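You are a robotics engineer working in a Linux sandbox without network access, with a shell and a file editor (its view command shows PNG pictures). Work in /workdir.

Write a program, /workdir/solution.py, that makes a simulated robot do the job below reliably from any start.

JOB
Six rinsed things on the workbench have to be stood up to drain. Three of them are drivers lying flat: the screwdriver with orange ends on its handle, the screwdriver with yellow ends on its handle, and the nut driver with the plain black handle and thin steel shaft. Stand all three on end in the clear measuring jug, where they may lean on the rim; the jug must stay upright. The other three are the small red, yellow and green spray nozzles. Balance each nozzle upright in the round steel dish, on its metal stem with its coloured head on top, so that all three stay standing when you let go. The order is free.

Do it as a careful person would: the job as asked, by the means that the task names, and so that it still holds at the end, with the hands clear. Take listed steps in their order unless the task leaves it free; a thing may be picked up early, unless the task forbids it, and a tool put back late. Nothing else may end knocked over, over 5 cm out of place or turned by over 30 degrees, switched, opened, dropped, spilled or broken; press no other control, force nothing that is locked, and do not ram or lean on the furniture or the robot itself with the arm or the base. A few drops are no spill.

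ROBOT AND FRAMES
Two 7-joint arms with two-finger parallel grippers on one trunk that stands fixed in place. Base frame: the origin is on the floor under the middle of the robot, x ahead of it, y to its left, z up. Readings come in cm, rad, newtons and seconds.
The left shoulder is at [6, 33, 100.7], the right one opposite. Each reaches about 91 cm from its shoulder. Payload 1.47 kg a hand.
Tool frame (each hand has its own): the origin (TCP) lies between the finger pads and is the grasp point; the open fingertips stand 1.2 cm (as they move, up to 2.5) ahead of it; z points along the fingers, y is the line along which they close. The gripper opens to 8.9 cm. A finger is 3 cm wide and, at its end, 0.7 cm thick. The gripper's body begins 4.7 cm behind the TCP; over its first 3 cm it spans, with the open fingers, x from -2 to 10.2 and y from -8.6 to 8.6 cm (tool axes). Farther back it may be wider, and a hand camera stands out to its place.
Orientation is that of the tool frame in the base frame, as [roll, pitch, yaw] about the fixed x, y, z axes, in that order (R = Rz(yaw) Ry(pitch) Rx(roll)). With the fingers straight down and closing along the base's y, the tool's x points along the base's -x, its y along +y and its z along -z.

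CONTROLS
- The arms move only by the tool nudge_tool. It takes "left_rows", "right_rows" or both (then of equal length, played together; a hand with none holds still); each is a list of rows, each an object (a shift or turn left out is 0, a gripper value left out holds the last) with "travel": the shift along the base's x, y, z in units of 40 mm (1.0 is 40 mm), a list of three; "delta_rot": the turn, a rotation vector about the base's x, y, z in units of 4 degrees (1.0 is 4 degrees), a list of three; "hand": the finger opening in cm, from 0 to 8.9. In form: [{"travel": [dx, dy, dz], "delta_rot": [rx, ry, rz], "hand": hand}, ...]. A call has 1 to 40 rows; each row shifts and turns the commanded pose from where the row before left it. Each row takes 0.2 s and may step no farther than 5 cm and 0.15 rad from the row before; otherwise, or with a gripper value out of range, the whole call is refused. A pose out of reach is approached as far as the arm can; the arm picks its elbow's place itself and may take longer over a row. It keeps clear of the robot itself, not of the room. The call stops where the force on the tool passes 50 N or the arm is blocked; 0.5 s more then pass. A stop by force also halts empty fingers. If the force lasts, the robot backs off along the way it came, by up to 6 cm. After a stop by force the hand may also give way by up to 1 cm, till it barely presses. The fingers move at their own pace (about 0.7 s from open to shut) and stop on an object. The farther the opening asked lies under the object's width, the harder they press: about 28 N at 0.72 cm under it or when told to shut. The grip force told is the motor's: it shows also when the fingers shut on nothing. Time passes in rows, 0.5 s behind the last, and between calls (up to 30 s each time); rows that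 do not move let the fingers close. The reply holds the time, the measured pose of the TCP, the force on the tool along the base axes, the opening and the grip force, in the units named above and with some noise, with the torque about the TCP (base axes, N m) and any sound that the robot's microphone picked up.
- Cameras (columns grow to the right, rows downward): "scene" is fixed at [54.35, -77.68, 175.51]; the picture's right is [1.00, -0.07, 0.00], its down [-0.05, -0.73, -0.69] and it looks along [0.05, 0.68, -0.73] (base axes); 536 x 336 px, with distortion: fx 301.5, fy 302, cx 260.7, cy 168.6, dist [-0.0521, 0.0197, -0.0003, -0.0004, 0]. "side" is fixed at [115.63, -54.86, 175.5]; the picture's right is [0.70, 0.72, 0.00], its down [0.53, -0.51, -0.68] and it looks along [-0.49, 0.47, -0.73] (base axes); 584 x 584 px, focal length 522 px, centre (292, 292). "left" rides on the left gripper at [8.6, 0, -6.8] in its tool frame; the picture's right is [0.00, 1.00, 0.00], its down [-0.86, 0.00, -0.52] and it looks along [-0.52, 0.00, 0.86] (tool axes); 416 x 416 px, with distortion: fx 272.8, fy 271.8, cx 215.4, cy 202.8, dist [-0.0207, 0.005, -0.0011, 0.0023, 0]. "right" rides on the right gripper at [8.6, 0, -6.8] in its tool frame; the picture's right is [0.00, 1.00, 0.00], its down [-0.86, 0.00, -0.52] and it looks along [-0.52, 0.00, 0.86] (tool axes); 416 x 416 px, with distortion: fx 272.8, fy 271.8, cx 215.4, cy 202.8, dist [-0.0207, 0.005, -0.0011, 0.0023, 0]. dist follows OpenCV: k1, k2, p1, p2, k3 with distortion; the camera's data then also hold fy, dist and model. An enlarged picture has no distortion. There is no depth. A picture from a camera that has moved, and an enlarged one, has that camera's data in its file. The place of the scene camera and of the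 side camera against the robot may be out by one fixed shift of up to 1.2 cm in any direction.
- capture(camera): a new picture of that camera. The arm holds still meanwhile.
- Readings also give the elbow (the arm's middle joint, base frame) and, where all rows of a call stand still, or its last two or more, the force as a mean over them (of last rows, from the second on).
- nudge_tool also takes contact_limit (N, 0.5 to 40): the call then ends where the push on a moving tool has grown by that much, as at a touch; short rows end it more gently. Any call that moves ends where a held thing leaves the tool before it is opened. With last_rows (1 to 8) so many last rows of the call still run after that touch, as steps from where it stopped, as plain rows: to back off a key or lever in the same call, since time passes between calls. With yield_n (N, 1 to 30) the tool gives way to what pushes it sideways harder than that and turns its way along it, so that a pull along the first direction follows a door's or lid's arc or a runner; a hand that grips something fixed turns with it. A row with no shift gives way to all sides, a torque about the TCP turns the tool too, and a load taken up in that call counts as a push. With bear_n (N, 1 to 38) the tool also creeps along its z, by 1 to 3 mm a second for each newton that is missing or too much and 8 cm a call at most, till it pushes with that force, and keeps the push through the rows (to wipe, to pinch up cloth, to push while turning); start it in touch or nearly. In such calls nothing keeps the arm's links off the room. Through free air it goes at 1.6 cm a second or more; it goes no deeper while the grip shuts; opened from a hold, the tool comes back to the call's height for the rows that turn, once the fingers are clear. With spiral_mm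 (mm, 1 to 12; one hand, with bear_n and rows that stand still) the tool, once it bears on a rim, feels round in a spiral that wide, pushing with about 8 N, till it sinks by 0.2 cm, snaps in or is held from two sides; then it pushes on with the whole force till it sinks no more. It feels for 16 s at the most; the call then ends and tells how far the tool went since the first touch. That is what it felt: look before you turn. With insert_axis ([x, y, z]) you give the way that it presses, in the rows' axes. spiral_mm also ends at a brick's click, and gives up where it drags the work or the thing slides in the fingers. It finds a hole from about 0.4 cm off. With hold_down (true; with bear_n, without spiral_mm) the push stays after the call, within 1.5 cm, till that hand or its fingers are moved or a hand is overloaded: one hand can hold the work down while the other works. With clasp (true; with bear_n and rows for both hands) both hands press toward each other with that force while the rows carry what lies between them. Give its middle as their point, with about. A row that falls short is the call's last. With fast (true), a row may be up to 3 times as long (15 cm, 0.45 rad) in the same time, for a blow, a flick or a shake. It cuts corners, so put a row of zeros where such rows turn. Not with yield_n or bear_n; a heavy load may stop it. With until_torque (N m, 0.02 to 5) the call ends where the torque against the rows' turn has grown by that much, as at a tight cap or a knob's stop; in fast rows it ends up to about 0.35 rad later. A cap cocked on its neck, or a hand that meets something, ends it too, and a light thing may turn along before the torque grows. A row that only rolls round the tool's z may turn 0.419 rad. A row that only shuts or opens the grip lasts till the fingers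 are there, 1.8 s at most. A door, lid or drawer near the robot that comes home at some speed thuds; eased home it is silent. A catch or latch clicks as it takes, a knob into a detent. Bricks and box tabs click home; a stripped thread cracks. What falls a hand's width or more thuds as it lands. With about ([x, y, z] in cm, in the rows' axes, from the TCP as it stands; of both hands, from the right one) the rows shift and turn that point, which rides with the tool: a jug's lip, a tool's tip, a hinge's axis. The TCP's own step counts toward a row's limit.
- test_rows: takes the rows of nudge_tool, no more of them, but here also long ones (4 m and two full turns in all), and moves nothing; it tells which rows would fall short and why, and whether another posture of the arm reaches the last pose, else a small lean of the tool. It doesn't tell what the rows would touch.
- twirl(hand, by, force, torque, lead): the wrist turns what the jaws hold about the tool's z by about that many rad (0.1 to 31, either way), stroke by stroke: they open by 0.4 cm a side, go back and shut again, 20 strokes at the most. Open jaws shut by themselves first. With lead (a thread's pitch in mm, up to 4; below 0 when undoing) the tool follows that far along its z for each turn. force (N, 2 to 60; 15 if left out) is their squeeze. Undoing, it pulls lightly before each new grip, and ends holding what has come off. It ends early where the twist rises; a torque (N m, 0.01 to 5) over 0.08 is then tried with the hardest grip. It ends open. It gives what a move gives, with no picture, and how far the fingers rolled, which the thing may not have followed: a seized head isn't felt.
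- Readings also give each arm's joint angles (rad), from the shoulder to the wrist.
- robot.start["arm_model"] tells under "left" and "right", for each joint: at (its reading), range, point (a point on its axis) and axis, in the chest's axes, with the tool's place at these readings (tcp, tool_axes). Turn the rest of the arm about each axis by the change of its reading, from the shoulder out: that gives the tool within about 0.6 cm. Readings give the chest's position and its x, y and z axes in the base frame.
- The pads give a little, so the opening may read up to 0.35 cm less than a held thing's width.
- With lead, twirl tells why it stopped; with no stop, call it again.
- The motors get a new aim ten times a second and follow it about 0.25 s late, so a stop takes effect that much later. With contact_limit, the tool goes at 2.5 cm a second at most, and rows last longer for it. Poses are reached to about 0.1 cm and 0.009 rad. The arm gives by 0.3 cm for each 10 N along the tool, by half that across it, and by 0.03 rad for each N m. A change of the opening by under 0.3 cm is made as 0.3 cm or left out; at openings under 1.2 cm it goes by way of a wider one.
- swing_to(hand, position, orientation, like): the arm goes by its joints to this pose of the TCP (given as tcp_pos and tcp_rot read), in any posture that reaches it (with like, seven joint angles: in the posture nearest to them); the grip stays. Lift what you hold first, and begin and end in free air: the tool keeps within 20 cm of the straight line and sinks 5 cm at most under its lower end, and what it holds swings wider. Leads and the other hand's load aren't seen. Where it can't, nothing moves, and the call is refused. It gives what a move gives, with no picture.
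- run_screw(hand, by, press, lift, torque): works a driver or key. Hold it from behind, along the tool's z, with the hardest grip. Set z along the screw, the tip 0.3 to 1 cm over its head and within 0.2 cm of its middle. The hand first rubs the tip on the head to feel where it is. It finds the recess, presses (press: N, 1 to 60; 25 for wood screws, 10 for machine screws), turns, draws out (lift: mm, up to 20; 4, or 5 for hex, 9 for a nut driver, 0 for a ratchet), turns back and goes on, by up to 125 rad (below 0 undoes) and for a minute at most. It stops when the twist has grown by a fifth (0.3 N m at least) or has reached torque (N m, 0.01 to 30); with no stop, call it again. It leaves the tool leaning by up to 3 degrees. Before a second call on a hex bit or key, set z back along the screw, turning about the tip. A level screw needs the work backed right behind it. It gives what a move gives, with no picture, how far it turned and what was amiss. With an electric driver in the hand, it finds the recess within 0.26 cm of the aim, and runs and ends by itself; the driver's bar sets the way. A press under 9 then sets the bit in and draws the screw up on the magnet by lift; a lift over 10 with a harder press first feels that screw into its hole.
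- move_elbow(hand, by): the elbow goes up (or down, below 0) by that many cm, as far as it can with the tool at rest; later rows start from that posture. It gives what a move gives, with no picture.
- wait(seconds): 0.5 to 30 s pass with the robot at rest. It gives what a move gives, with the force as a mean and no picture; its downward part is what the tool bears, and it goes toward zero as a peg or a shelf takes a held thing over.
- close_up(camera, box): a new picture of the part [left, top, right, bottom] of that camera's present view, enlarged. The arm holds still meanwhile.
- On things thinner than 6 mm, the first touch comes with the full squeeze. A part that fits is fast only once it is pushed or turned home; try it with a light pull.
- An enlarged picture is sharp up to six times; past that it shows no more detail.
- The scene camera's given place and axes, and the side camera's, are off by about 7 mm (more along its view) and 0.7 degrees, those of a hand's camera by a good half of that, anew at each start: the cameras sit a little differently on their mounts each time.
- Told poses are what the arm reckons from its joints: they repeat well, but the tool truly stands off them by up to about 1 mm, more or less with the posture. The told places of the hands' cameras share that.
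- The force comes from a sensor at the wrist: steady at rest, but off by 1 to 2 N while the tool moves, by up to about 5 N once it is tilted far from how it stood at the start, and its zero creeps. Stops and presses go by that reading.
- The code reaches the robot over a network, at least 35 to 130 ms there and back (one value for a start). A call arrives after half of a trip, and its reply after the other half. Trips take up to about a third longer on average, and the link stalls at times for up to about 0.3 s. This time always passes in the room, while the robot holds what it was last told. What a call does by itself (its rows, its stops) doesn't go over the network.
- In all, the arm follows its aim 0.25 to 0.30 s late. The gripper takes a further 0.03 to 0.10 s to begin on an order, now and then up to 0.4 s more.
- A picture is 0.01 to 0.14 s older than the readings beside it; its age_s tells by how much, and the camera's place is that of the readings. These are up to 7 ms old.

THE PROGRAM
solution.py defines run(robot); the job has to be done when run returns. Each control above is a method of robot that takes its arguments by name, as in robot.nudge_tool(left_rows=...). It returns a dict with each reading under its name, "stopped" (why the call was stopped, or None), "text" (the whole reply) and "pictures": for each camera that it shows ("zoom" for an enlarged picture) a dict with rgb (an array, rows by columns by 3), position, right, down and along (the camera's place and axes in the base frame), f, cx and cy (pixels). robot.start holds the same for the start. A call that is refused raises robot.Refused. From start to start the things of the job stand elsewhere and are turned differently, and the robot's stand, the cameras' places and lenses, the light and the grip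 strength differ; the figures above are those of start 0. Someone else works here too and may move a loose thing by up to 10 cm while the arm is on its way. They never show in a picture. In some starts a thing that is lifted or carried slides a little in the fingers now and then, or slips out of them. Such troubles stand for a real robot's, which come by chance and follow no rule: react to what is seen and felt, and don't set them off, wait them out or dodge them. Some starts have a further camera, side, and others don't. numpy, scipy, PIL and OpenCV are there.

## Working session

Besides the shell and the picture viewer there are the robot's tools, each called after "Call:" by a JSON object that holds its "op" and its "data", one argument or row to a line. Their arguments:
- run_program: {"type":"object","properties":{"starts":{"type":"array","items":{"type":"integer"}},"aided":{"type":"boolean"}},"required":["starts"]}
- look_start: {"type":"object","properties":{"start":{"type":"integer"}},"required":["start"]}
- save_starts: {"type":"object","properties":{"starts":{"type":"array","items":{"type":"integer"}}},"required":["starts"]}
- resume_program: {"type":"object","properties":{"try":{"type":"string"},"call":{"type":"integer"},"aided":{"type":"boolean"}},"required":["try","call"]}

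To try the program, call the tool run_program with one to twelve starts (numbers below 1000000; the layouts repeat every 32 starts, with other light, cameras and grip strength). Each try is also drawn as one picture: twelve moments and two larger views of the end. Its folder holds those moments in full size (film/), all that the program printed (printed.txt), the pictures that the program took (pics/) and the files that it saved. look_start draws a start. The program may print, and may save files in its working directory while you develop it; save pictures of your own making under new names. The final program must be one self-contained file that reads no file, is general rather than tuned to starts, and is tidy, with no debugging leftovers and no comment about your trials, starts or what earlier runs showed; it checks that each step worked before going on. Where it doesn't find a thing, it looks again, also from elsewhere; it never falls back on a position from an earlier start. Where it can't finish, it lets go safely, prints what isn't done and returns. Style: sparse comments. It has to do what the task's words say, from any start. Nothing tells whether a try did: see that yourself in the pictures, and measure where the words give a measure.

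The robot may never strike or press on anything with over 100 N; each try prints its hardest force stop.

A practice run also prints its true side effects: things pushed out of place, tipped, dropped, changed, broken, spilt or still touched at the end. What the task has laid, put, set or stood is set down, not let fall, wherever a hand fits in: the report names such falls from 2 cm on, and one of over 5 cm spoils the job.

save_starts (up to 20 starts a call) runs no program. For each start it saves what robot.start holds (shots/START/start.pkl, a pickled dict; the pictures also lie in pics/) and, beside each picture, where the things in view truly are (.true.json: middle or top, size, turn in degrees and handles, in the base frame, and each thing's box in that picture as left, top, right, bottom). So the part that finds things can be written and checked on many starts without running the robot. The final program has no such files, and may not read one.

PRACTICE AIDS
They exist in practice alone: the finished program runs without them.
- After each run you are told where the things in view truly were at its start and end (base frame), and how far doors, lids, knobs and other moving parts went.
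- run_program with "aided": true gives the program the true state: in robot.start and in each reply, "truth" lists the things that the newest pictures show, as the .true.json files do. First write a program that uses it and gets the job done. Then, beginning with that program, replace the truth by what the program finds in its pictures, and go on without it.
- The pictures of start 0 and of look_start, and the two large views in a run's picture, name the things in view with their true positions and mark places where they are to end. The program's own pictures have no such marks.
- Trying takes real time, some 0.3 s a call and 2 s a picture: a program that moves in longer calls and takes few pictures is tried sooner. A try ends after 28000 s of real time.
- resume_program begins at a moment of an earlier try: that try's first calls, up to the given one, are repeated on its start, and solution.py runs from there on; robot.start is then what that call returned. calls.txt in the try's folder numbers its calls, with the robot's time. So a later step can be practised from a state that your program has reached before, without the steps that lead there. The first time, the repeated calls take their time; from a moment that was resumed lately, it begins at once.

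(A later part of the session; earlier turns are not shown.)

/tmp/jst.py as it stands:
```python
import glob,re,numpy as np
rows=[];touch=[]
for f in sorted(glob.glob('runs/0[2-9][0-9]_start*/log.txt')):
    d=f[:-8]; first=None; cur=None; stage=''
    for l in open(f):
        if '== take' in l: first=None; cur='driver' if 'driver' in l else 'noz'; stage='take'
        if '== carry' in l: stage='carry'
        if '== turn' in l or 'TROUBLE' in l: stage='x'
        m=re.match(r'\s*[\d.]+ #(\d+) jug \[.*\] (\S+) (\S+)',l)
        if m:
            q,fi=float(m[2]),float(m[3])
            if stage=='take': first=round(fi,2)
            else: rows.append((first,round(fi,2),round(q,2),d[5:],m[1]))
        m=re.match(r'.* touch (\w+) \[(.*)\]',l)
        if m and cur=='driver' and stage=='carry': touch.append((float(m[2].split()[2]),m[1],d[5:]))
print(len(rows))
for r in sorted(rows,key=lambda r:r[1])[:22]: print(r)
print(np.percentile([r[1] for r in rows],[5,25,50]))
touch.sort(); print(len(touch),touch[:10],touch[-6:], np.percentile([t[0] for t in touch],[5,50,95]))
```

Call:
{"op": "run_program", "data": {
  "starts": [168,169,170,171,172,173,174,175,176,177,178,179],
  "aided": true
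}}

```text
start 168: the program ran to its end; ended at 582 s after 280 calls; force stops 0; side effects: none; picture: runs/030_start168/film.png
truly, at the start (base frame, cm): cross screwdriver middle [61.2, 28.9, 87.5], turned 5.0 degrees; measuring jug middle [63.4, 9.2, 93.2], turned -49.0 degrees; flat screwdriver middle [62.9, 44.3, 87.5], turned 13.0 degrees; nut driver middle [65.0, 36.0, 87.5], turned 0.0 degrees; spray nozzle middle [76.4, -17.6, 87.5], turned 116.0 degrees; steel parts dish middle [64.2, -13.8, 88.1], turned -180.0 degrees; spray nozzle middle [56.7, -36.6, 87.5], turned 74.0 degrees; spray nozzle middle [69.1, -41.2, 87.5], turned 54.0 degrees
truly, at the end (base frame, cm): cross screwdriver middle [65.0, 9.2, 96.5], turned 155.0 degrees; measuring jug middle [63.4, 9.2, 93.2], turned -49.0 degrees; flat screwdriver middle [61.7, 14.0, 96.9], turned -90.0 degrees; nut driver middle [59.2, 7.9, 97.7], turned 42.0 degrees; spray nozzle middle [63.3, -16.4, 88.9], turned -118.0 degrees; steel parts dish middle [64.2, -13.8, 88.1], turned -180.0 degrees; spray nozzle middle [61.8, -12.0, 88.9], turned 37.0 degrees; spray nozzle middle [66.8, -12.8, 88.9], turned 80.0 degrees; coupler sleeve middle [86.8, 31.8, 120.9], slid to -0.0 (shut 0.0, open 0.5)
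truly, parts that move: coupler sleeve slides from 0 (shut) to 5 (open) mm: -0 at the start, -0 to -0 on the way, -0 at the end; on button slides from 0 (shut) to 4 (open) mm: -0 at the start, -0 to -0 on the way, -0 at the end; off button slides from 0 (shut) to 4 (open) mm: -0 at the start, -0 to -0 on the way, -0 at the end; wheel turns from 0 (shut) to 360 (open) degrees: -0 at the start, -0 to -0 on the way, -0 at the end; warning tag turns from 0 (shut) to 80 (open) degrees: -0 at the start, -0 to -0 on the way, -0 at the end; pressure knob turns from 0 (shut) to 330 (open) degrees: 0 at the start, 0 to 0 on the way, 0 at the end; torque setting grip turns from 0 (shut) to 300 (open) degrees: 0 at the start, 0 to 0 on the way, 0 at the end; motor fan turns from 0 (shut) to 360 (open) degrees: 0 at the start, 0 to 0 on the way, 0 at the end
All six things stand.

start 169: the program ran to its end; ended at 594 s after 287 calls; force stops 0; side effects: none; picture: runs/030_start169/film.png
truly, at the start (base frame, cm): cross screwdriver middle [65.0, 24.0, 87.5], turned 0.0 degrees; measuring jug middle [65.5, 9.4, 93.2], turned 94.0 degrees; flat screwdriver middle [65.0, 30.0, 87.5], turned 0.0 degrees; nut driver middle [60.8, 43.7, 87.5], turned 37.0 degrees; spray nozzle middle [55.1, -9.9, 87.5], turned 86.0 degrees; steel parts dish middle [65.5, -22.9, 88.1], turned -85.0 degrees; spray nozzle middle [59.2, -45.3, 87.5], turned 147.0 degrees; spray nozzle middle [56.1, -39.6, 87.5], turned 117.0 degrees
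truly, at the end (base frame, cm): cross screwdriver middle [68.2, 6.7, 96.5], turned 153.0 degrees; measuring jug middle [65.5, 9.4, 93.2], turned 94.0 degrees; flat screwdriver middle [65.2, 11.7, 96.9], turned -97.0 degrees; nut driver middle [62.3, 5.6, 97.7], turned 43.0 degrees; spray nozzle middle [66.4, -20.2, 88.9], turned 131.0 degrees; steel parts dish middle [65.5, -22.9, 88.1], turned -85.0 degrees; spray nozzle middle [67.3, -25.2, 88.9], turned 110.0 degrees; spray nozzle middle [62.7, -23.2, 88.9], turned 134.0 degrees; coupler sleeve middle [86.8, 31.8, 120.9], slid to -0.0 (shut 0.0, open 0.5)
truly, parts that move: coupler sleeve slides from 0 (shut) to 5 (open) mm: -0 at the start, -0 to -0 on the way, -0 at the end; on button slides from 0 (shut) to 4 (open) mm: -0 at the start, -0 to -0 on the way, -0 at the end; off button slides from 0 (shut) to 4 (open) mm: -0 at the start, -0 to -0 on the way, -0 at the end; wheel turns from 0 (shut) to 360 (open) degrees: -0 at the start, -0 to -0 on the way, -0 at the end; warning tag turns from 0 (shut) to 80 (open) degrees: -0 at the start, -0 to -0 on the way, -0 at the end; pressure knob turns from 0 (shut) to 330 (open) degrees: 0 at the start, 0 to 0 on the way, 0 at the end; torque setting grip turns from 0 (shut) to 300 (open) degrees: 0 at the start, 0 to 0 on the way, 0 at the end; motor fan turns from 0 (shut) to 360 (open) degrees: 0 at the start, 0 to 0 on the way, 0 at the end
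yellow screwdriver: the yellow screwdriver was not where it had been
All six things stand.

start 170: the program ran to its end; ended at 572 s after 275 calls; force stops 0; side effects: none; picture: runs/030_start170/film.png
truly, at the start (base frame, cm): cross screwdriver middle [70.0, 24.0, 87.5], turned 0.0 degrees; measuring jug middle [71.0, 10.5, 93.2], turned -90.0 degrees; flat screwdriver middle [69.1, 36.3, 87.5], turned -155.0 degrees; nut driver middle [70.4, 50.2, 87.5], turned 3.0 degrees; spray nozzle middle [70.9, -22.8, 87.5], turned 0.0 degrees; steel parts dish middle [76.1, -9.4, 88.1], turned -29.0 degrees; spray nozzle middle [63.3, -45.3, 87.5], turned 120.0 degrees; spray nozzle middle [64.0, -36.9, 87.5], turned 79.0 degrees
truly, at the end (base frame, cm): cross screwdriver middle [68.3, 9.6, 96.4], turned 55.0 degrees; measuring jug middle [71.0, 10.5, 93.2], turned -90.0 degrees; flat screwdriver middle [69.5, 15.4, 96.8], turned -87.0 degrees; nut driver middle [74.2, 10.9, 97.7], turned 167.0 degrees; spray nozzle middle [77.5, -11.8, 88.9], turned -6.0 degrees; steel parts dish middle [76.1, -9.4, 88.1], turned -29.0 degrees; spray nozzle middle [77.2, -6.8, 88.9], turned -165.0 degrees; spray nozzle middle [73.3, -9.7, 88.9], turned 87.0 degrees
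truly, parts that move: on button slides from 0 (shut) to 4 (open) mm: -0 at the start, -0 to -0 on the way, -0 at the end; off button slides from 0 (shut) to 4 (open) mm: -0 at the start, -0 to -0 on the way, -0 at the end; wheel turns from 0 (shut) to 360 (open) degrees: -0 at the start, -0 to -0 on the way, -0 at the end; coupler sleeve slides from 0 (shut) to 5 (open) mm: -0 at the start, -0 to -0 on the way, -0 at the end; warning tag turns from 0 (shut) to 80 (open) degrees: -0 at the start, -0 to -0 on the way, -0 at the end; pressure knob turns from 0 (shut) to 330 (open) degrees: 0 at the start, 0 to 0 on the way, 0 at the end; torque setting grip turns from 0 (shut) to 300 (open) degrees: 0 at the start, 0 to 0 on the way, 0 at the end; motor fan turns from 0 (shut) to 360 (open) degrees: 0 at the start, 0 to 0 on the way, 0 at the end
All six things stand.

start 171: the program ran to its end; ended at 631 s after 297 calls; force stops 0; side effects: none; picture: runs/030_start171/film.png
truly, at the start (base frame, cm): cross screwdriver middle [75.0, 29.0, 87.5], turned 0.0 degrees; measuring jug middle [78.1, 12.0, 93.2], turned 85.0 degrees; flat screwdriver middle [75.0, 35.0, 87.5], turned 0.0 degrees; nut driver middle [77.6, 48.8, 87.5], turned 3.0 degrees; spray nozzle middle [84.6, -38.1, 87.5], turned -174.0 degrees; steel parts dish middle [77.6, -22.8, 88.1], turned 93.0 degrees; spray nozzle middle [65.3, -27.8, 87.5], turned -38.0 degrees; spray nozzle middle [74.2, -43.4, 87.5], turned -143.0 degrees
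truly, at the end (base frame, cm): cross screwdriver middle [76.9, 13.7, 96.3], turned -91.0 degrees; measuring jug middle [78.1, 12.0, 93.2], turned 85.0 degrees; flat screwdriver middle [75.1, 7.9, 96.8], turned 42.0 degrees; nut driver middle [81.3, 9.3, 97.8], turned 158.0 degrees; spray nozzle middle [79.1, -25.0, 88.9], turned -162.0 degrees; steel parts dish middle [77.6, -22.8, 88.1], turned 93.0 degrees; spray nozzle middle [78.3, -19.9, 88.9], turned 24.0 degrees; spray nozzle middle [74.7, -23.2, 88.9], turned -126.0 degrees
truly, parts that move: on button slides from 0 (shut) to 4 (open) mm: -0 at the start, -0 to -0 on the way, -0 at the end; off button slides from 0 (shut) to 4 (open) mm: -0 at the start, -0 to -0 on the way, -0 at the end; wheel turns from 0 (shut) to 360 (open) degrees: -0 at the start, -0 to -0 on the way, -0 at the end; warning tag turns from 0 (shut) to 80 (open) degrees: -0 at the start, -0 to -0 on the way, -0 at the end; coupler sleeve slides from 0 (shut) to 5 (open) mm: -0 at the start, -0 to -0 on the way, -0 at the end; pressure knob turns from 0 (shut) to 330 (open) degrees: 0 at the start, 0 to 0 on the way, 0 at the end; torque setting grip turns from 0 (shut) to 300 (open) degrees: 0 at the start, 0 to 0 on the way, 0 at the end; motor fan turns from 0 (shut) to 360 (open) degrees: 0 at the start, 0 to 0 on the way, 0 at the end
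nut driver: it slipped out of the fingers
All six things stand.

start 172: the program ran to its end; ended at 696 s after 342 calls; force stops 0; side effects: none; picture: runs/030_start172/film.png
truly, at the start (base frame, cm): cross screwdriver middle [62.1, 16.4, 87.5], turned 88.0 degrees; measuring jug middle [78.3, 4.9, 93.2], turned 179.0 degrees; flat screwdriver middle [68.3, 32.7, 87.5], turned 180.0 degrees; nut driver middle [69.1, 42.0, 87.5], turned 2.0 degrees; spray nozzle middle [60.8, -47.7, 87.5], turned 28.0 degrees; steel parts dish middle [69.2, -15.4, 88.1], turned 92.0 degrees; spray nozzle middle [71.5, -29.4, 87.5], turned 131.0 degrees; spray nozzle middle [73.9, -42.0, 87.5], turned 126.0 degrees
truly, at the end (base frame, cm): cross screwdriver middle [76.2, 6.0, 96.4], turned -23.0 degrees; measuring jug middle [78.3, 4.9, 93.2], turned 179.0 degrees; flat screwdriver middle [79.7, 1.4, 97.0], turned 117.0 degrees; nut driver middle [80.7, 8.4, 97.6], turned -122.0 degrees; spray nozzle middle [69.8, -12.6, 88.9], turned -179.0 degrees; steel parts dish middle [69.2, -15.4, 88.1], turned 92.0 degrees; spray nozzle middle [71.0, -17.2, 88.9], turned 83.0 degrees; spray nozzle middle [66.4, -16.1, 88.9], turned 150.0 degrees
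truly, parts that move: on button slides from 0 (shut) to 4 (open) mm: -0 at the start, -0 to -0 on the way, -0 at the end; off button slides from 0 (shut) to 4 (open) mm: -0 at the start, -0 to -0 on the way, -0 at the end; wheel turns from 0 (shut) to 360 (open) degrees: -0 at the start, -0 to -0 on the way, -0 at the end; coupler sleeve slides from 0 (shut) to 5 (open) mm: -0 at the start, -0 to -0 on the way, -0 at the end; warning tag turns from 0 (shut) to 80 (open) degrees: -0 at the start, -0 to -0 on the way, -0 at the end; pressure knob turns from 0 (shut) to 330 (open) degrees: 0 at the start, 0 to 0 on the way, 0 at the end; torque setting grip turns from 0 (shut) to 300 (open) degrees: 0 at the start, 0 to 0 on the way, 0 at the end; motor fan turns from 0 (shut) to 360 (open) degrees: 0 at the start, 0 to 0 on the way, 0 at the end
red nozzle: it slipped out of the fingers
red nozzle: it slipped out of the fingers
All six things stand.

start 173: the program ran to its end; ended at 643 s after 296 calls; force stops 0; side effects: none; picture: runs/030_start173/film.png
truly, at the start (base frame, cm): cross screwdriver middle [72.0, 24.9, 87.5], turned -17.0 degrees; measuring jug middle [73.6, 4.1, 93.2], turned -9.0 degrees; flat screwdriver middle [72.2, 46.3, 87.5], turned -6.0 degrees; nut driver middle [72.0, 36.8, 87.5], turned -10.0 degrees; spray nozzle middle [65.4, -35.0, 87.5], turned 10.0 degrees; steel parts dish middle [74.9, -14.7, 88.1], turned 176.0 degrees; spray nozzle middle [80.5, -49.5, 87.5], turned 87.0 degrees; spray nozzle middle [72.4, -58.0, 87.5], turned 7.0 degrees
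truly, at the end (base frame, cm): cross screwdriver middle [69.1, 2.7, 96.2], turned 48.0 degrees; measuring jug middle [73.6, 4.0, 93.2], turned -9.0 degrees; flat screwdriver middle [72.2, 8.0, 96.9], turned -76.0 degrees; nut driver middle [75.6, 3.2, 97.8], turned 155.0 degrees; spray nozzle middle [75.6, -12.0, 88.9], turned 87.0 degrees; steel parts dish middle [74.9, -14.7, 88.1], turned 176.0 degrees; spray nozzle middle [76.9, -16.5, 88.9], turned 54.0 degrees; spray nozzle middle [72.1, -15.4, 88.9], turned 42.0 degrees
truly, parts that move: on button slides from 0 (shut) to 4 (open) mm: -0 at the start, -0 to -0 on the way, -0 at the end; off button slides from 0 (shut) to 4 (open) mm: -0 at the start, -0 to -0 on the way, -0 at the end; wheel turns from 0 (shut) to 360 (open) degrees: -0 at the start, -0 to -0 on the way, -0 at the end; warning tag turns from 0 (shut) to 80 (open) degrees: -0 at the start, -0 to -0 on the way, -0 at the end; coupler sleeve slides from 0 (shut) to 5 (open) mm: -0 at the start, -0 to -0 on the way, -0 at the end; pressure knob turns from 0 (shut) to 330 (open) degrees: 0 at the start, 0 to 0 on the way, 0 at the end; torque setting grip turns from 0 (shut) to 300 (open) degrees: 0 at the start, 0 to 0 on the way, 0 at the end; motor fan turns from 0 (shut) to 360 (open) degrees: 0 at the start, 0 to 0 on the way, 0 at the end
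orange screwdriver: the grip missed
All six things stand.

start 174: the program ran to its end; ended at 597 s after 282 calls; force stops 0; side effects: none; picture: runs/030_start174/film.png
truly, at the start (base frame, cm): cross screwdriver middle [65.0, 24.0, 87.5], turned 0.0 degrees; measuring jug middle [64.2, 7.8, 93.2], turned 176.0 degrees; flat screwdriver middle [65.0, 30.0, 87.5], turned 0.0 degrees; nut driver middle [66.7, 50.3, 87.5], turned 166.0 degrees; spray nozzle middle [58.1, -28.6, 87.5], turned -70.0 degrees; steel parts dish middle [69.2, -13.5, 88.1], turned 29.0 degrees; spray nozzle middle [55.4, -45.0, 87.5], turned 73.0 degrees; spray nozzle middle [58.2, -50.0, 87.5], turned -119.0 degrees
truly, at the end (base frame, cm): cross screwdriver middle [62.6, 6.1, 96.4], turned 61.0 degrees; measuring jug middle [64.3, 7.8, 93.2], turned 176.0 degrees; flat screwdriver middle [69.1, 6.7, 97.0], turned 156.0 degrees; nut driver middle [64.8, 11.6, 97.7], turned -94.0 degrees; spray nozzle middle [69.7, -10.7, 88.9], turned 3.0 degrees; steel parts dish middle [69.2, -13.5, 88.1], turned 29.0 degrees; spray nozzle middle [71.1, -15.3, 88.9], turned 44.0 degrees; spray nozzle middle [66.3, -14.3, 88.9], turned -84.0 degrees; coupler sleeve middle [86.8, 31.8, 120.9], slid to -0.0 (shut 0.0, open 0.5)
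truly, parts that move: coupler sleeve slides from 0 (shut) to 5 (open) mm: -0 at the start, -0 to -0 on the way, -0 at the end; on button slides from 0 (shut) to 4 (open) mm: -0 at the start, -0 to -0 on the way, -0 at the end; off button slides from 0 (shut) to 4 (open) mm: -0 at the start, -0 to -0 on the way, -0 at the end; wheel turns from 0 (shut) to 360 (open) degrees: -0 at the start, -0 to -0 on the way, -0 at the end; warning tag turns from 0 (shut) to 80 (open) degrees: -0 at the start, -0 to -0 on the way, -0 at the end; pressure knob turns from 0 (shut) to 330 (open) degrees: 0 at the start, 0 to 0 on the way, 0 at the end; torque setting grip turns from 0 (shut) to 300 (open) degrees: 0 at the start, 0 to 0 on the way, 0 at the end; motor fan turns from 0 (shut) to 360 (open) degrees: 0 at the start, 0 to 0 on the way, 0 at the end
All six things stand.

start 175: the program ran to its end; ended at 570 s after 272 calls; force stops 0; side effects: none; picture: runs/030_start175/film.png
truly, at the start (base frame, cm): cross screwdriver middle [65.0, 29.0, 87.5], turned 0.0 degrees; measuring jug middle [66.5, 11.5, 93.2], turned -123.0 degrees; flat screwdriver middle [65.0, 35.0, 87.5], turned 0.0 degrees; nut driver middle [63.2, 48.7, 87.5], turned -151.0 degrees; spray nozzle middle [74.0, -12.7, 87.5], turned -55.0 degrees; steel parts dish middle [58.6, -9.3, 88.1], turned -172.0 degrees; spray nozzle middle [54.8, -37.8, 87.5], turned 158.0 degrees; spray nozzle middle [61.6, -48.8, 87.5], turned 54.0 degrees
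truly, at the end (base frame, cm): cross screwdriver middle [64.6, 10.4, 96.4], turned 62.0 degrees; measuring jug middle [66.5, 11.4, 93.2], turned -122.0 degrees; flat screwdriver middle [70.1, 12.0, 97.0], turned 169.0 degrees; nut driver middle [66.0, 16.4, 97.8], turned -85.0 degrees; spray nozzle middle [58.6, -12.1, 88.9], turned 13.0 degrees; steel parts dish middle [58.6, -9.3, 88.1], turned -172.0 degrees; spray nozzle middle [56.5, -7.7, 88.9], turned 128.0 degrees; spray nozzle middle [61.4, -8.0, 88.9], turned 94.0 degrees; coupler sleeve middle [86.8, 36.8, 120.9], slid to -0.0 (shut 0.0, open 0.5)
truly, parts that move: coupler sleeve slides from 0 (shut) to 5 (open) mm: -0 at the start, -0 to -0 on the way, -0 at the end; on button slides from 0 (shut) to 4 (open) mm: -0 at the start, -0 to -0 on the way, -0 at the end; off button slides from 0 (shut) to 4 (open) mm: -0 at the start, -0 to -0 on the way, -0 at the end; wheel turns from 0 (shut) to 360 (open) degrees: -0 at the start, -0 to -0 on the way, -0 at the end; warning tag turns from 0 (shut) to 80 (open) degrees: -0 at the start, -0 to -0 on the way, -0 at the end; pressure knob turns from 0 (shut) to 330 (open) degrees: 0 at the start, 0 to 0 on the way, 0 at the end; torque setting grip turns from 0 (shut) to 300 (open) degrees: 0 at the start, 0 to 0 on the way, 0 at the end
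All six things stand.

start 176: the program ran to its end; ended at 621 s after 302 calls; force stops 0; side effects: none; picture: runs/030_start176/film.png
truly, at the start (base frame, cm): cross screwdriver middle [70.0, 24.0, 87.5], turned 0.0 degrees; measuring jug middle [66.8, 9.3, 93.2], turned 7.0 degrees; flat screwdriver middle [70.0, 30.0, 87.5], turned 0.0 degrees; nut driver middle [69.2, 44.5, 87.5], turned 178.0 degrees; spray nozzle middle [63.1, -41.8, 87.5], turned -29.0 degrees; steel parts dish middle [75.8, -9.8, 88.1], turned -118.0 degrees; spray nozzle middle [77.2, -43.4, 87.5], turned 21.0 degrees; spray nozzle middle [65.5, -23.3, 87.5], turned -25.0 degrees
truly, at the end (base frame, cm): cross screwdriver middle [68.1, 8.1, 96.5], turned 151.0 degrees; measuring jug middle [66.9, 9.3, 93.2], turned 7.0 degrees; flat screwdriver middle [64.8, 12.8, 96.9], turned -94.0 degrees; nut driver middle [62.1, 6.8, 97.8], turned 49.0 degrees; spray nozzle middle [79.1, -12.1, 88.9], turned -115.0 degrees; steel parts dish middle [75.8, -9.8, 88.1], turned -118.0 degrees; spray nozzle middle [76.5, -7.3, 88.9], turned 92.0 degrees; spray nozzle middle [73.3, -10.7, 88.9], turned -27.0 degrees
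truly, parts that move: on button slides from 0 (shut) to 4 (open) mm: -0 at the start, -0 to -0 on the way, -0 at the end; off button slides from 0 (shut) to 4 (open) mm: -0 at the start, -0 to -0 on the way, -0 at the end; wheel turns from 0 (shut) to 360 (open) degrees: -0 at the start, -0 to -0 on the way, -0 at the end; coupler sleeve slides from 0 (shut) to 5 (open) mm: -0 at the start, -0 to -0 on the way, -0 at the end; warning tag turns from 0 (shut) to 80 (open) degrees: -0 at the start, -0 to -0 on the way, -0 at the end; pressure knob turns from 0 (shut) to 330 (open) degrees: 0 at the start, 0 to 0 on the way, 0 at the end; torque setting grip turns from 0 (shut) to 300 (open) degrees: 0 at the start, 0 to 0 on the way, 0 at the end; pliers handle turns from 0 (shut) to 24 (open) degrees: 16 at the start, 16 to 16 on the way, 16 at the end
red nozzle: it slipped out of the fingers
All six things stand.

start 177: the program ran to its end; ended at 622 s after 298 calls; force stops 0; side effects: none; picture: runs/030_start177/film.png
truly, at the start (base frame, cm): cross screwdriver middle [70.0, 24.0, 87.5], turned 0.0 degrees; measuring jug middle [67.6, 8.4, 93.2], turned 6.0 degrees; flat screwdriver middle [70.0, 30.0, 87.5], turned 0.0 degrees; nut driver middle [66.9, 46.7, 87.5], turned 150.0 degrees; spray nozzle middle [78.2, -39.6, 87.5], turned -73.0 degrees; steel parts dish middle [66.8, -10.3, 88.1], turned 95.0 degrees; spray nozzle middle [64.4, -49.0, 87.5], turned 139.0 degrees; spray nozzle middle [80.5, -18.3, 87.5], turned -18.0 degrees
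truly, at the end (base frame, cm): cross screwdriver middle [68.6, 7.3, 96.5], turned 164.0 degrees; measuring jug middle [67.5, 8.4, 93.2], turned 5.0 degrees; flat screwdriver middle [62.7, 6.2, 96.9], turned 49.0 degrees; nut driver middle [64.6, 12.0, 97.8], turned -94.0 degrees; spray nozzle middle [69.0, -12.2, 88.9], turned -107.0 degrees; steel parts dish middle [66.8, -10.3, 88.1], turned 95.0 degrees; spray nozzle middle [67.4, -7.7, 88.9], turned -125.0 degrees; spray nozzle middle [64.1, -11.4, 88.9], turned -28.0 degrees
truly, parts that move: on button slides from 0 (shut) to 4 (open) mm: -0 at the start, -0 to -0 on the way, -0 at the end; off button slides from 0 (shut) to 4 (open) mm: -0 at the start, -0 to -0 on the way, -0 at the end; wheel turns from 0 (shut) to 360 (open) degrees: -0 at the start, -0 to -0 on the way, -0 at the end; coupler sleeve slides from 0 (shut) to 5 (open) mm: -0 at the start, -0 to -0 on the way, -0 at the end; warning tag turns from 0 (shut) to 80 (open) degrees: -0 at the start, -0 to -0 on the way, -0 at the end; pressure knob turns from 0 (shut) to 330 (open) degrees: 0 at the start, 0 to 0 on the way, 0 at the end; torque setting grip turns from 0 (shut) to 300 (open) degrees: 0 at the start, 0 to 0 on the way, 0 at the end; motor fan turns from 0 (shut) to 360 (open) degrees: 0 at the start, 0 to 0 on the way, 0 at the end
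orange screwdriver: it slipped out of the fingers
All six things stand.

start 178: the program ran to its end; ended at 578 s after 276 calls; force stops 0; side effects: none; picture: runs/030_start178/film.png
truly, at the start (base frame, cm): cross screwdriver middle [70.0, 24.0, 87.5], turned 0.0 degrees; measuring jug middle [76.9, 8.1, 93.2], turned -12.0 degrees; flat screwdriver middle [70.0, 30.0, 87.5], turned 0.0 degrees; nut driver middle [64.6, 46.2, 87.5], turned -47.0 degrees; spray nozzle middle [70.7, -38.5, 87.5], turned -170.0 degrees; steel parts dish middle [70.2, -26.4, 88.1], turned 178.0 degrees; spray nozzle middle [59.4, -28.2, 87.5], turned 99.0 degrees; spray nozzle middle [81.5, -54.9, 87.5], turned -100.0 degrees
truly, at the end (base frame, cm): cross screwdriver middle [74.5, 11.7, 96.4], turned -93.0 degrees; measuring jug middle [76.9, 8.1, 93.2], turned -11.0 degrees; flat screwdriver middle [72.6, 6.1, 96.8], turned 52.0 degrees; nut driver middle [78.8, 7.4, 97.8], turned 158.0 degrees; spray nozzle middle [71.9, -28.6, 88.9], turned 121.0 degrees; steel parts dish middle [70.2, -26.4, 88.1], turned 178.0 degrees; spray nozzle middle [71.5, -24.0, 88.9], turned 160.0 degrees; spray nozzle middle [67.5, -26.6, 88.9], turned -39.0 degrees
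truly, parts that move: on button slides from 0 (shut) to 4 (open) mm: -0 at the start, -0 to -0 on the way, -0 at the end; off button slides from 0 (shut) to 4 (open) mm: -0 at the start, -0 to -0 on the way, -0 at the end; wheel turns from 0 (shut) to 360 (open) degrees: -0 at the start, -0 to -0 on the way, -0 at the end; coupler sleeve slides from 0 (shut) to 5 (open) mm: -0 at the start, -0 to -0 on the way, -0 at the end; warning tag turns from 0 (shut) to 80 (open) degrees: -0 at the start, -0 to -0 on the way, -0 at the end; pressure knob turns from 0 (shut) to 330 (open) degrees: 0 at the start, 0 to 0 on the way, 0 at the end; torque setting grip turns from 0 (shut) to 300 (open) degrees: 0 at the start, 0 to 0 on the way, 0 at the end; pliers handle turns from 0 (shut) to 24 (open) degrees: 16 at the start, 16 to 16 on the way, 16 at the end
All six things stand.

start 179: the program ran to its end; ended at 595 s after 274 calls; force stops 0; side effects: none; picture: runs/030_start179/film.png
truly, at the start (base frame, cm): cross screwdriver middle [65.0, 24.0, 87.5], turned 0.0 degrees; measuring jug middle [61.9, 7.9, 93.2], turned -65.0 degrees; flat screwdriver middle [65.0, 30.0, 87.5], turned 0.0 degrees; nut driver middle [65.0, 36.0, 87.5], turned 0.0 degrees; spray nozzle middle [75.6, -14.6, 87.5], turned 2.0 degrees; steel parts dish middle [59.2, -13.5, 88.1], turned -164.0 degrees; spray nozzle middle [56.3, -31.5, 87.5], turned -138.0 degrees; spray nozzle middle [63.5, -31.7, 87.5], turned -143.0 degrees
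truly, at the end (base frame, cm): cross screwdriver middle [60.6, 12.8, 96.3], turned -99.0 degrees; measuring jug middle [61.9, 7.9, 93.2], turned -65.0 degrees; flat screwdriver middle [64.1, 7.7, 97.0], turned 159.0 degrees; nut driver middle [58.3, 6.7, 97.7], turned 39.0 degrees; spray nozzle middle [57.2, -11.8, 88.9], turned -72.0 degrees; steel parts dish middle [59.2, -13.5, 88.1], turned -164.0 degrees; spray nozzle middle [58.6, -16.1, 88.9], turned -59.0 degrees; spray nozzle middle [62.0, -12.5, 88.9], turned -124.0 degrees; coupler sleeve middle [86.8, 31.8, 120.9], slid to -0.0 (shut 0.0, open 0.5)
truly, parts that move: coupler sleeve slides from 0 (shut) to 5 (open) mm: -0 at the start, -0 to -0 on the way, -0 at the end; on button slides from 0 (shut) to 4 (open) mm: -0 at the start, -0 to -0 on the way, -0 at the end; off button slides from 0 (shut) to 4 (open) mm: -0 at the start, -0 to -0 on the way, -0 at the end; wheel turns from 0 (shut) to 360 (open) degrees: -0 at the start, -0 to -0 on the way, -0 at the end; warning tag turns from 0 (shut) to 80 (open) degrees: -0 at the start, -0 to -0 on the way, -0 at the end; pressure knob turns from 0 (shut) to 330 (open) degrees: 0 at the start, 0 to 0 on the way, 0 at the end; torque setting grip turns from 0 (shut) to 300 (open) degrees: 0 at the start, 0 to 0 on the way, 0 at the end
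All six things stand.
```

```bash
cd /workdir; grep -E 'HIGH PATH|REPLAN|SHORT|OTHER|Traceback|turn plan|TROUBLE|touch False' runs/030_*/log.txt | cut -c6-170 | head -40; python /tmp/jst.py | head -8; grep -h 'TRUE measuring jug' runs/030_*/log.txt | awk '{print $NF}' | sort -n | uniq -c
```

```text
030_start168/log.txt: 316.9 #125    OTHER [ 0.15 -0.1  -0.33  2.23 -0.07  0.7  -3.06] [-1.82  0.56  1.8   2.18 -0.77  0.92 -2.56] -3.06
030_start168/log.txt: 325.1 #127    OTHER [ 0.15 -0.09 -0.33  2.22 -0.07  0.72 -3.06] [-1.82  0.56  1.8   2.18 -0.77  0.92 -2.56] -3.07
030_start169/log.txt: 218.5 #86 TROUBLE yellow screwdriver the yellow screwdriver was not where it had been
030_start171/log.txt: 145.4 #52 TROUBLE nut driver it slipped out of the fingers
030_start172/log.txt: 140.0 #52 HIGH PATH
030_start172/log.txt: 418.8 #176 TROUBLE red nozzle it slipped out of the fingers
030_start172/log.txt: 433.9 #187 turn plan standing_move [ 68.54 -48.4   89.02] [ 0.62 -0.61 -0.5 ]
030_start172/log.txt: 456.1 #196 TROUBLE red nozzle it slipped out of the fingers
030_start172/log.txt: 471.8 #207 turn plan standing_move [ 68.54 -48.4   89.02] [ 0.62 -0.61 -0.5 ]
030_start173/log.txt: 337.7 #134 TROUBLE orange screwdriver the grip missed
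030_start174/log.txt: 235.3 #94 HIGH PATH
030_start174/log.txt: 307.6 #119    OTHER [-2.18 -0.31  2.51  1.1   0.05  1.46  0.38] [ 0.52  0.27 -0.02  1.1  -0.16  1.47  0.49] 11.64
030_start174/log.txt: 412.5 #164    OTHER [ 2.12  0.64 -2.09  2.15  0.62  1.03 -0.2 ] [ 0.28 -0.26  0.    2.19 -0.12  0.88  0.34] 2.42
030_start174/log.txt: 417.3 #167    OTHER [ 2.05  0.52 -2.28  2.21  0.56  0.99 -0.47] [-0.06 -0.32  0.    2.24  0.03  0.87 -0.08] 2.8
030_start176/log.txt: 417.1 #175 TROUBLE red nozzle it slipped out of the fingers
030_start177/log.txt: 141.8 #52 TROUBLE orange screwdriver it slipped out of the fingers
030_start178/log.txt: 218.2 #83    OTHER [-0.77 -0.89  1.19  2.38 -0.09 -0.39  0.88] [ 0.85 -0.28 -0.06  2.19 -2.09  0.61  2.17] 8.83
030_start178/log.txt: 320.4 #125    OTHER [ 2.21 -1.36 -1.33  1.36  0.03  0.95 -1.29] [-0.36  0.55  0.21  1.28  1.51  1.58 -1.81] 8.53
218
(0.73, 0.12, 0.29, '025_start160', '84')
(0.06, 0.13, 0.15, '022_start98', '111')
(0.42, 0.13, 0.44, '023_start143', '559')
(0.05, 0.16, 0.23, '022_start98', '153')
(0.2, 0.18, 0.28, '021_start118', '145')
(0.26, 0.21, 0.29, '022_start124', '146')
(0.0, 0.21, 0.27, '022_start98', '69')
     25 0
      1 1
```

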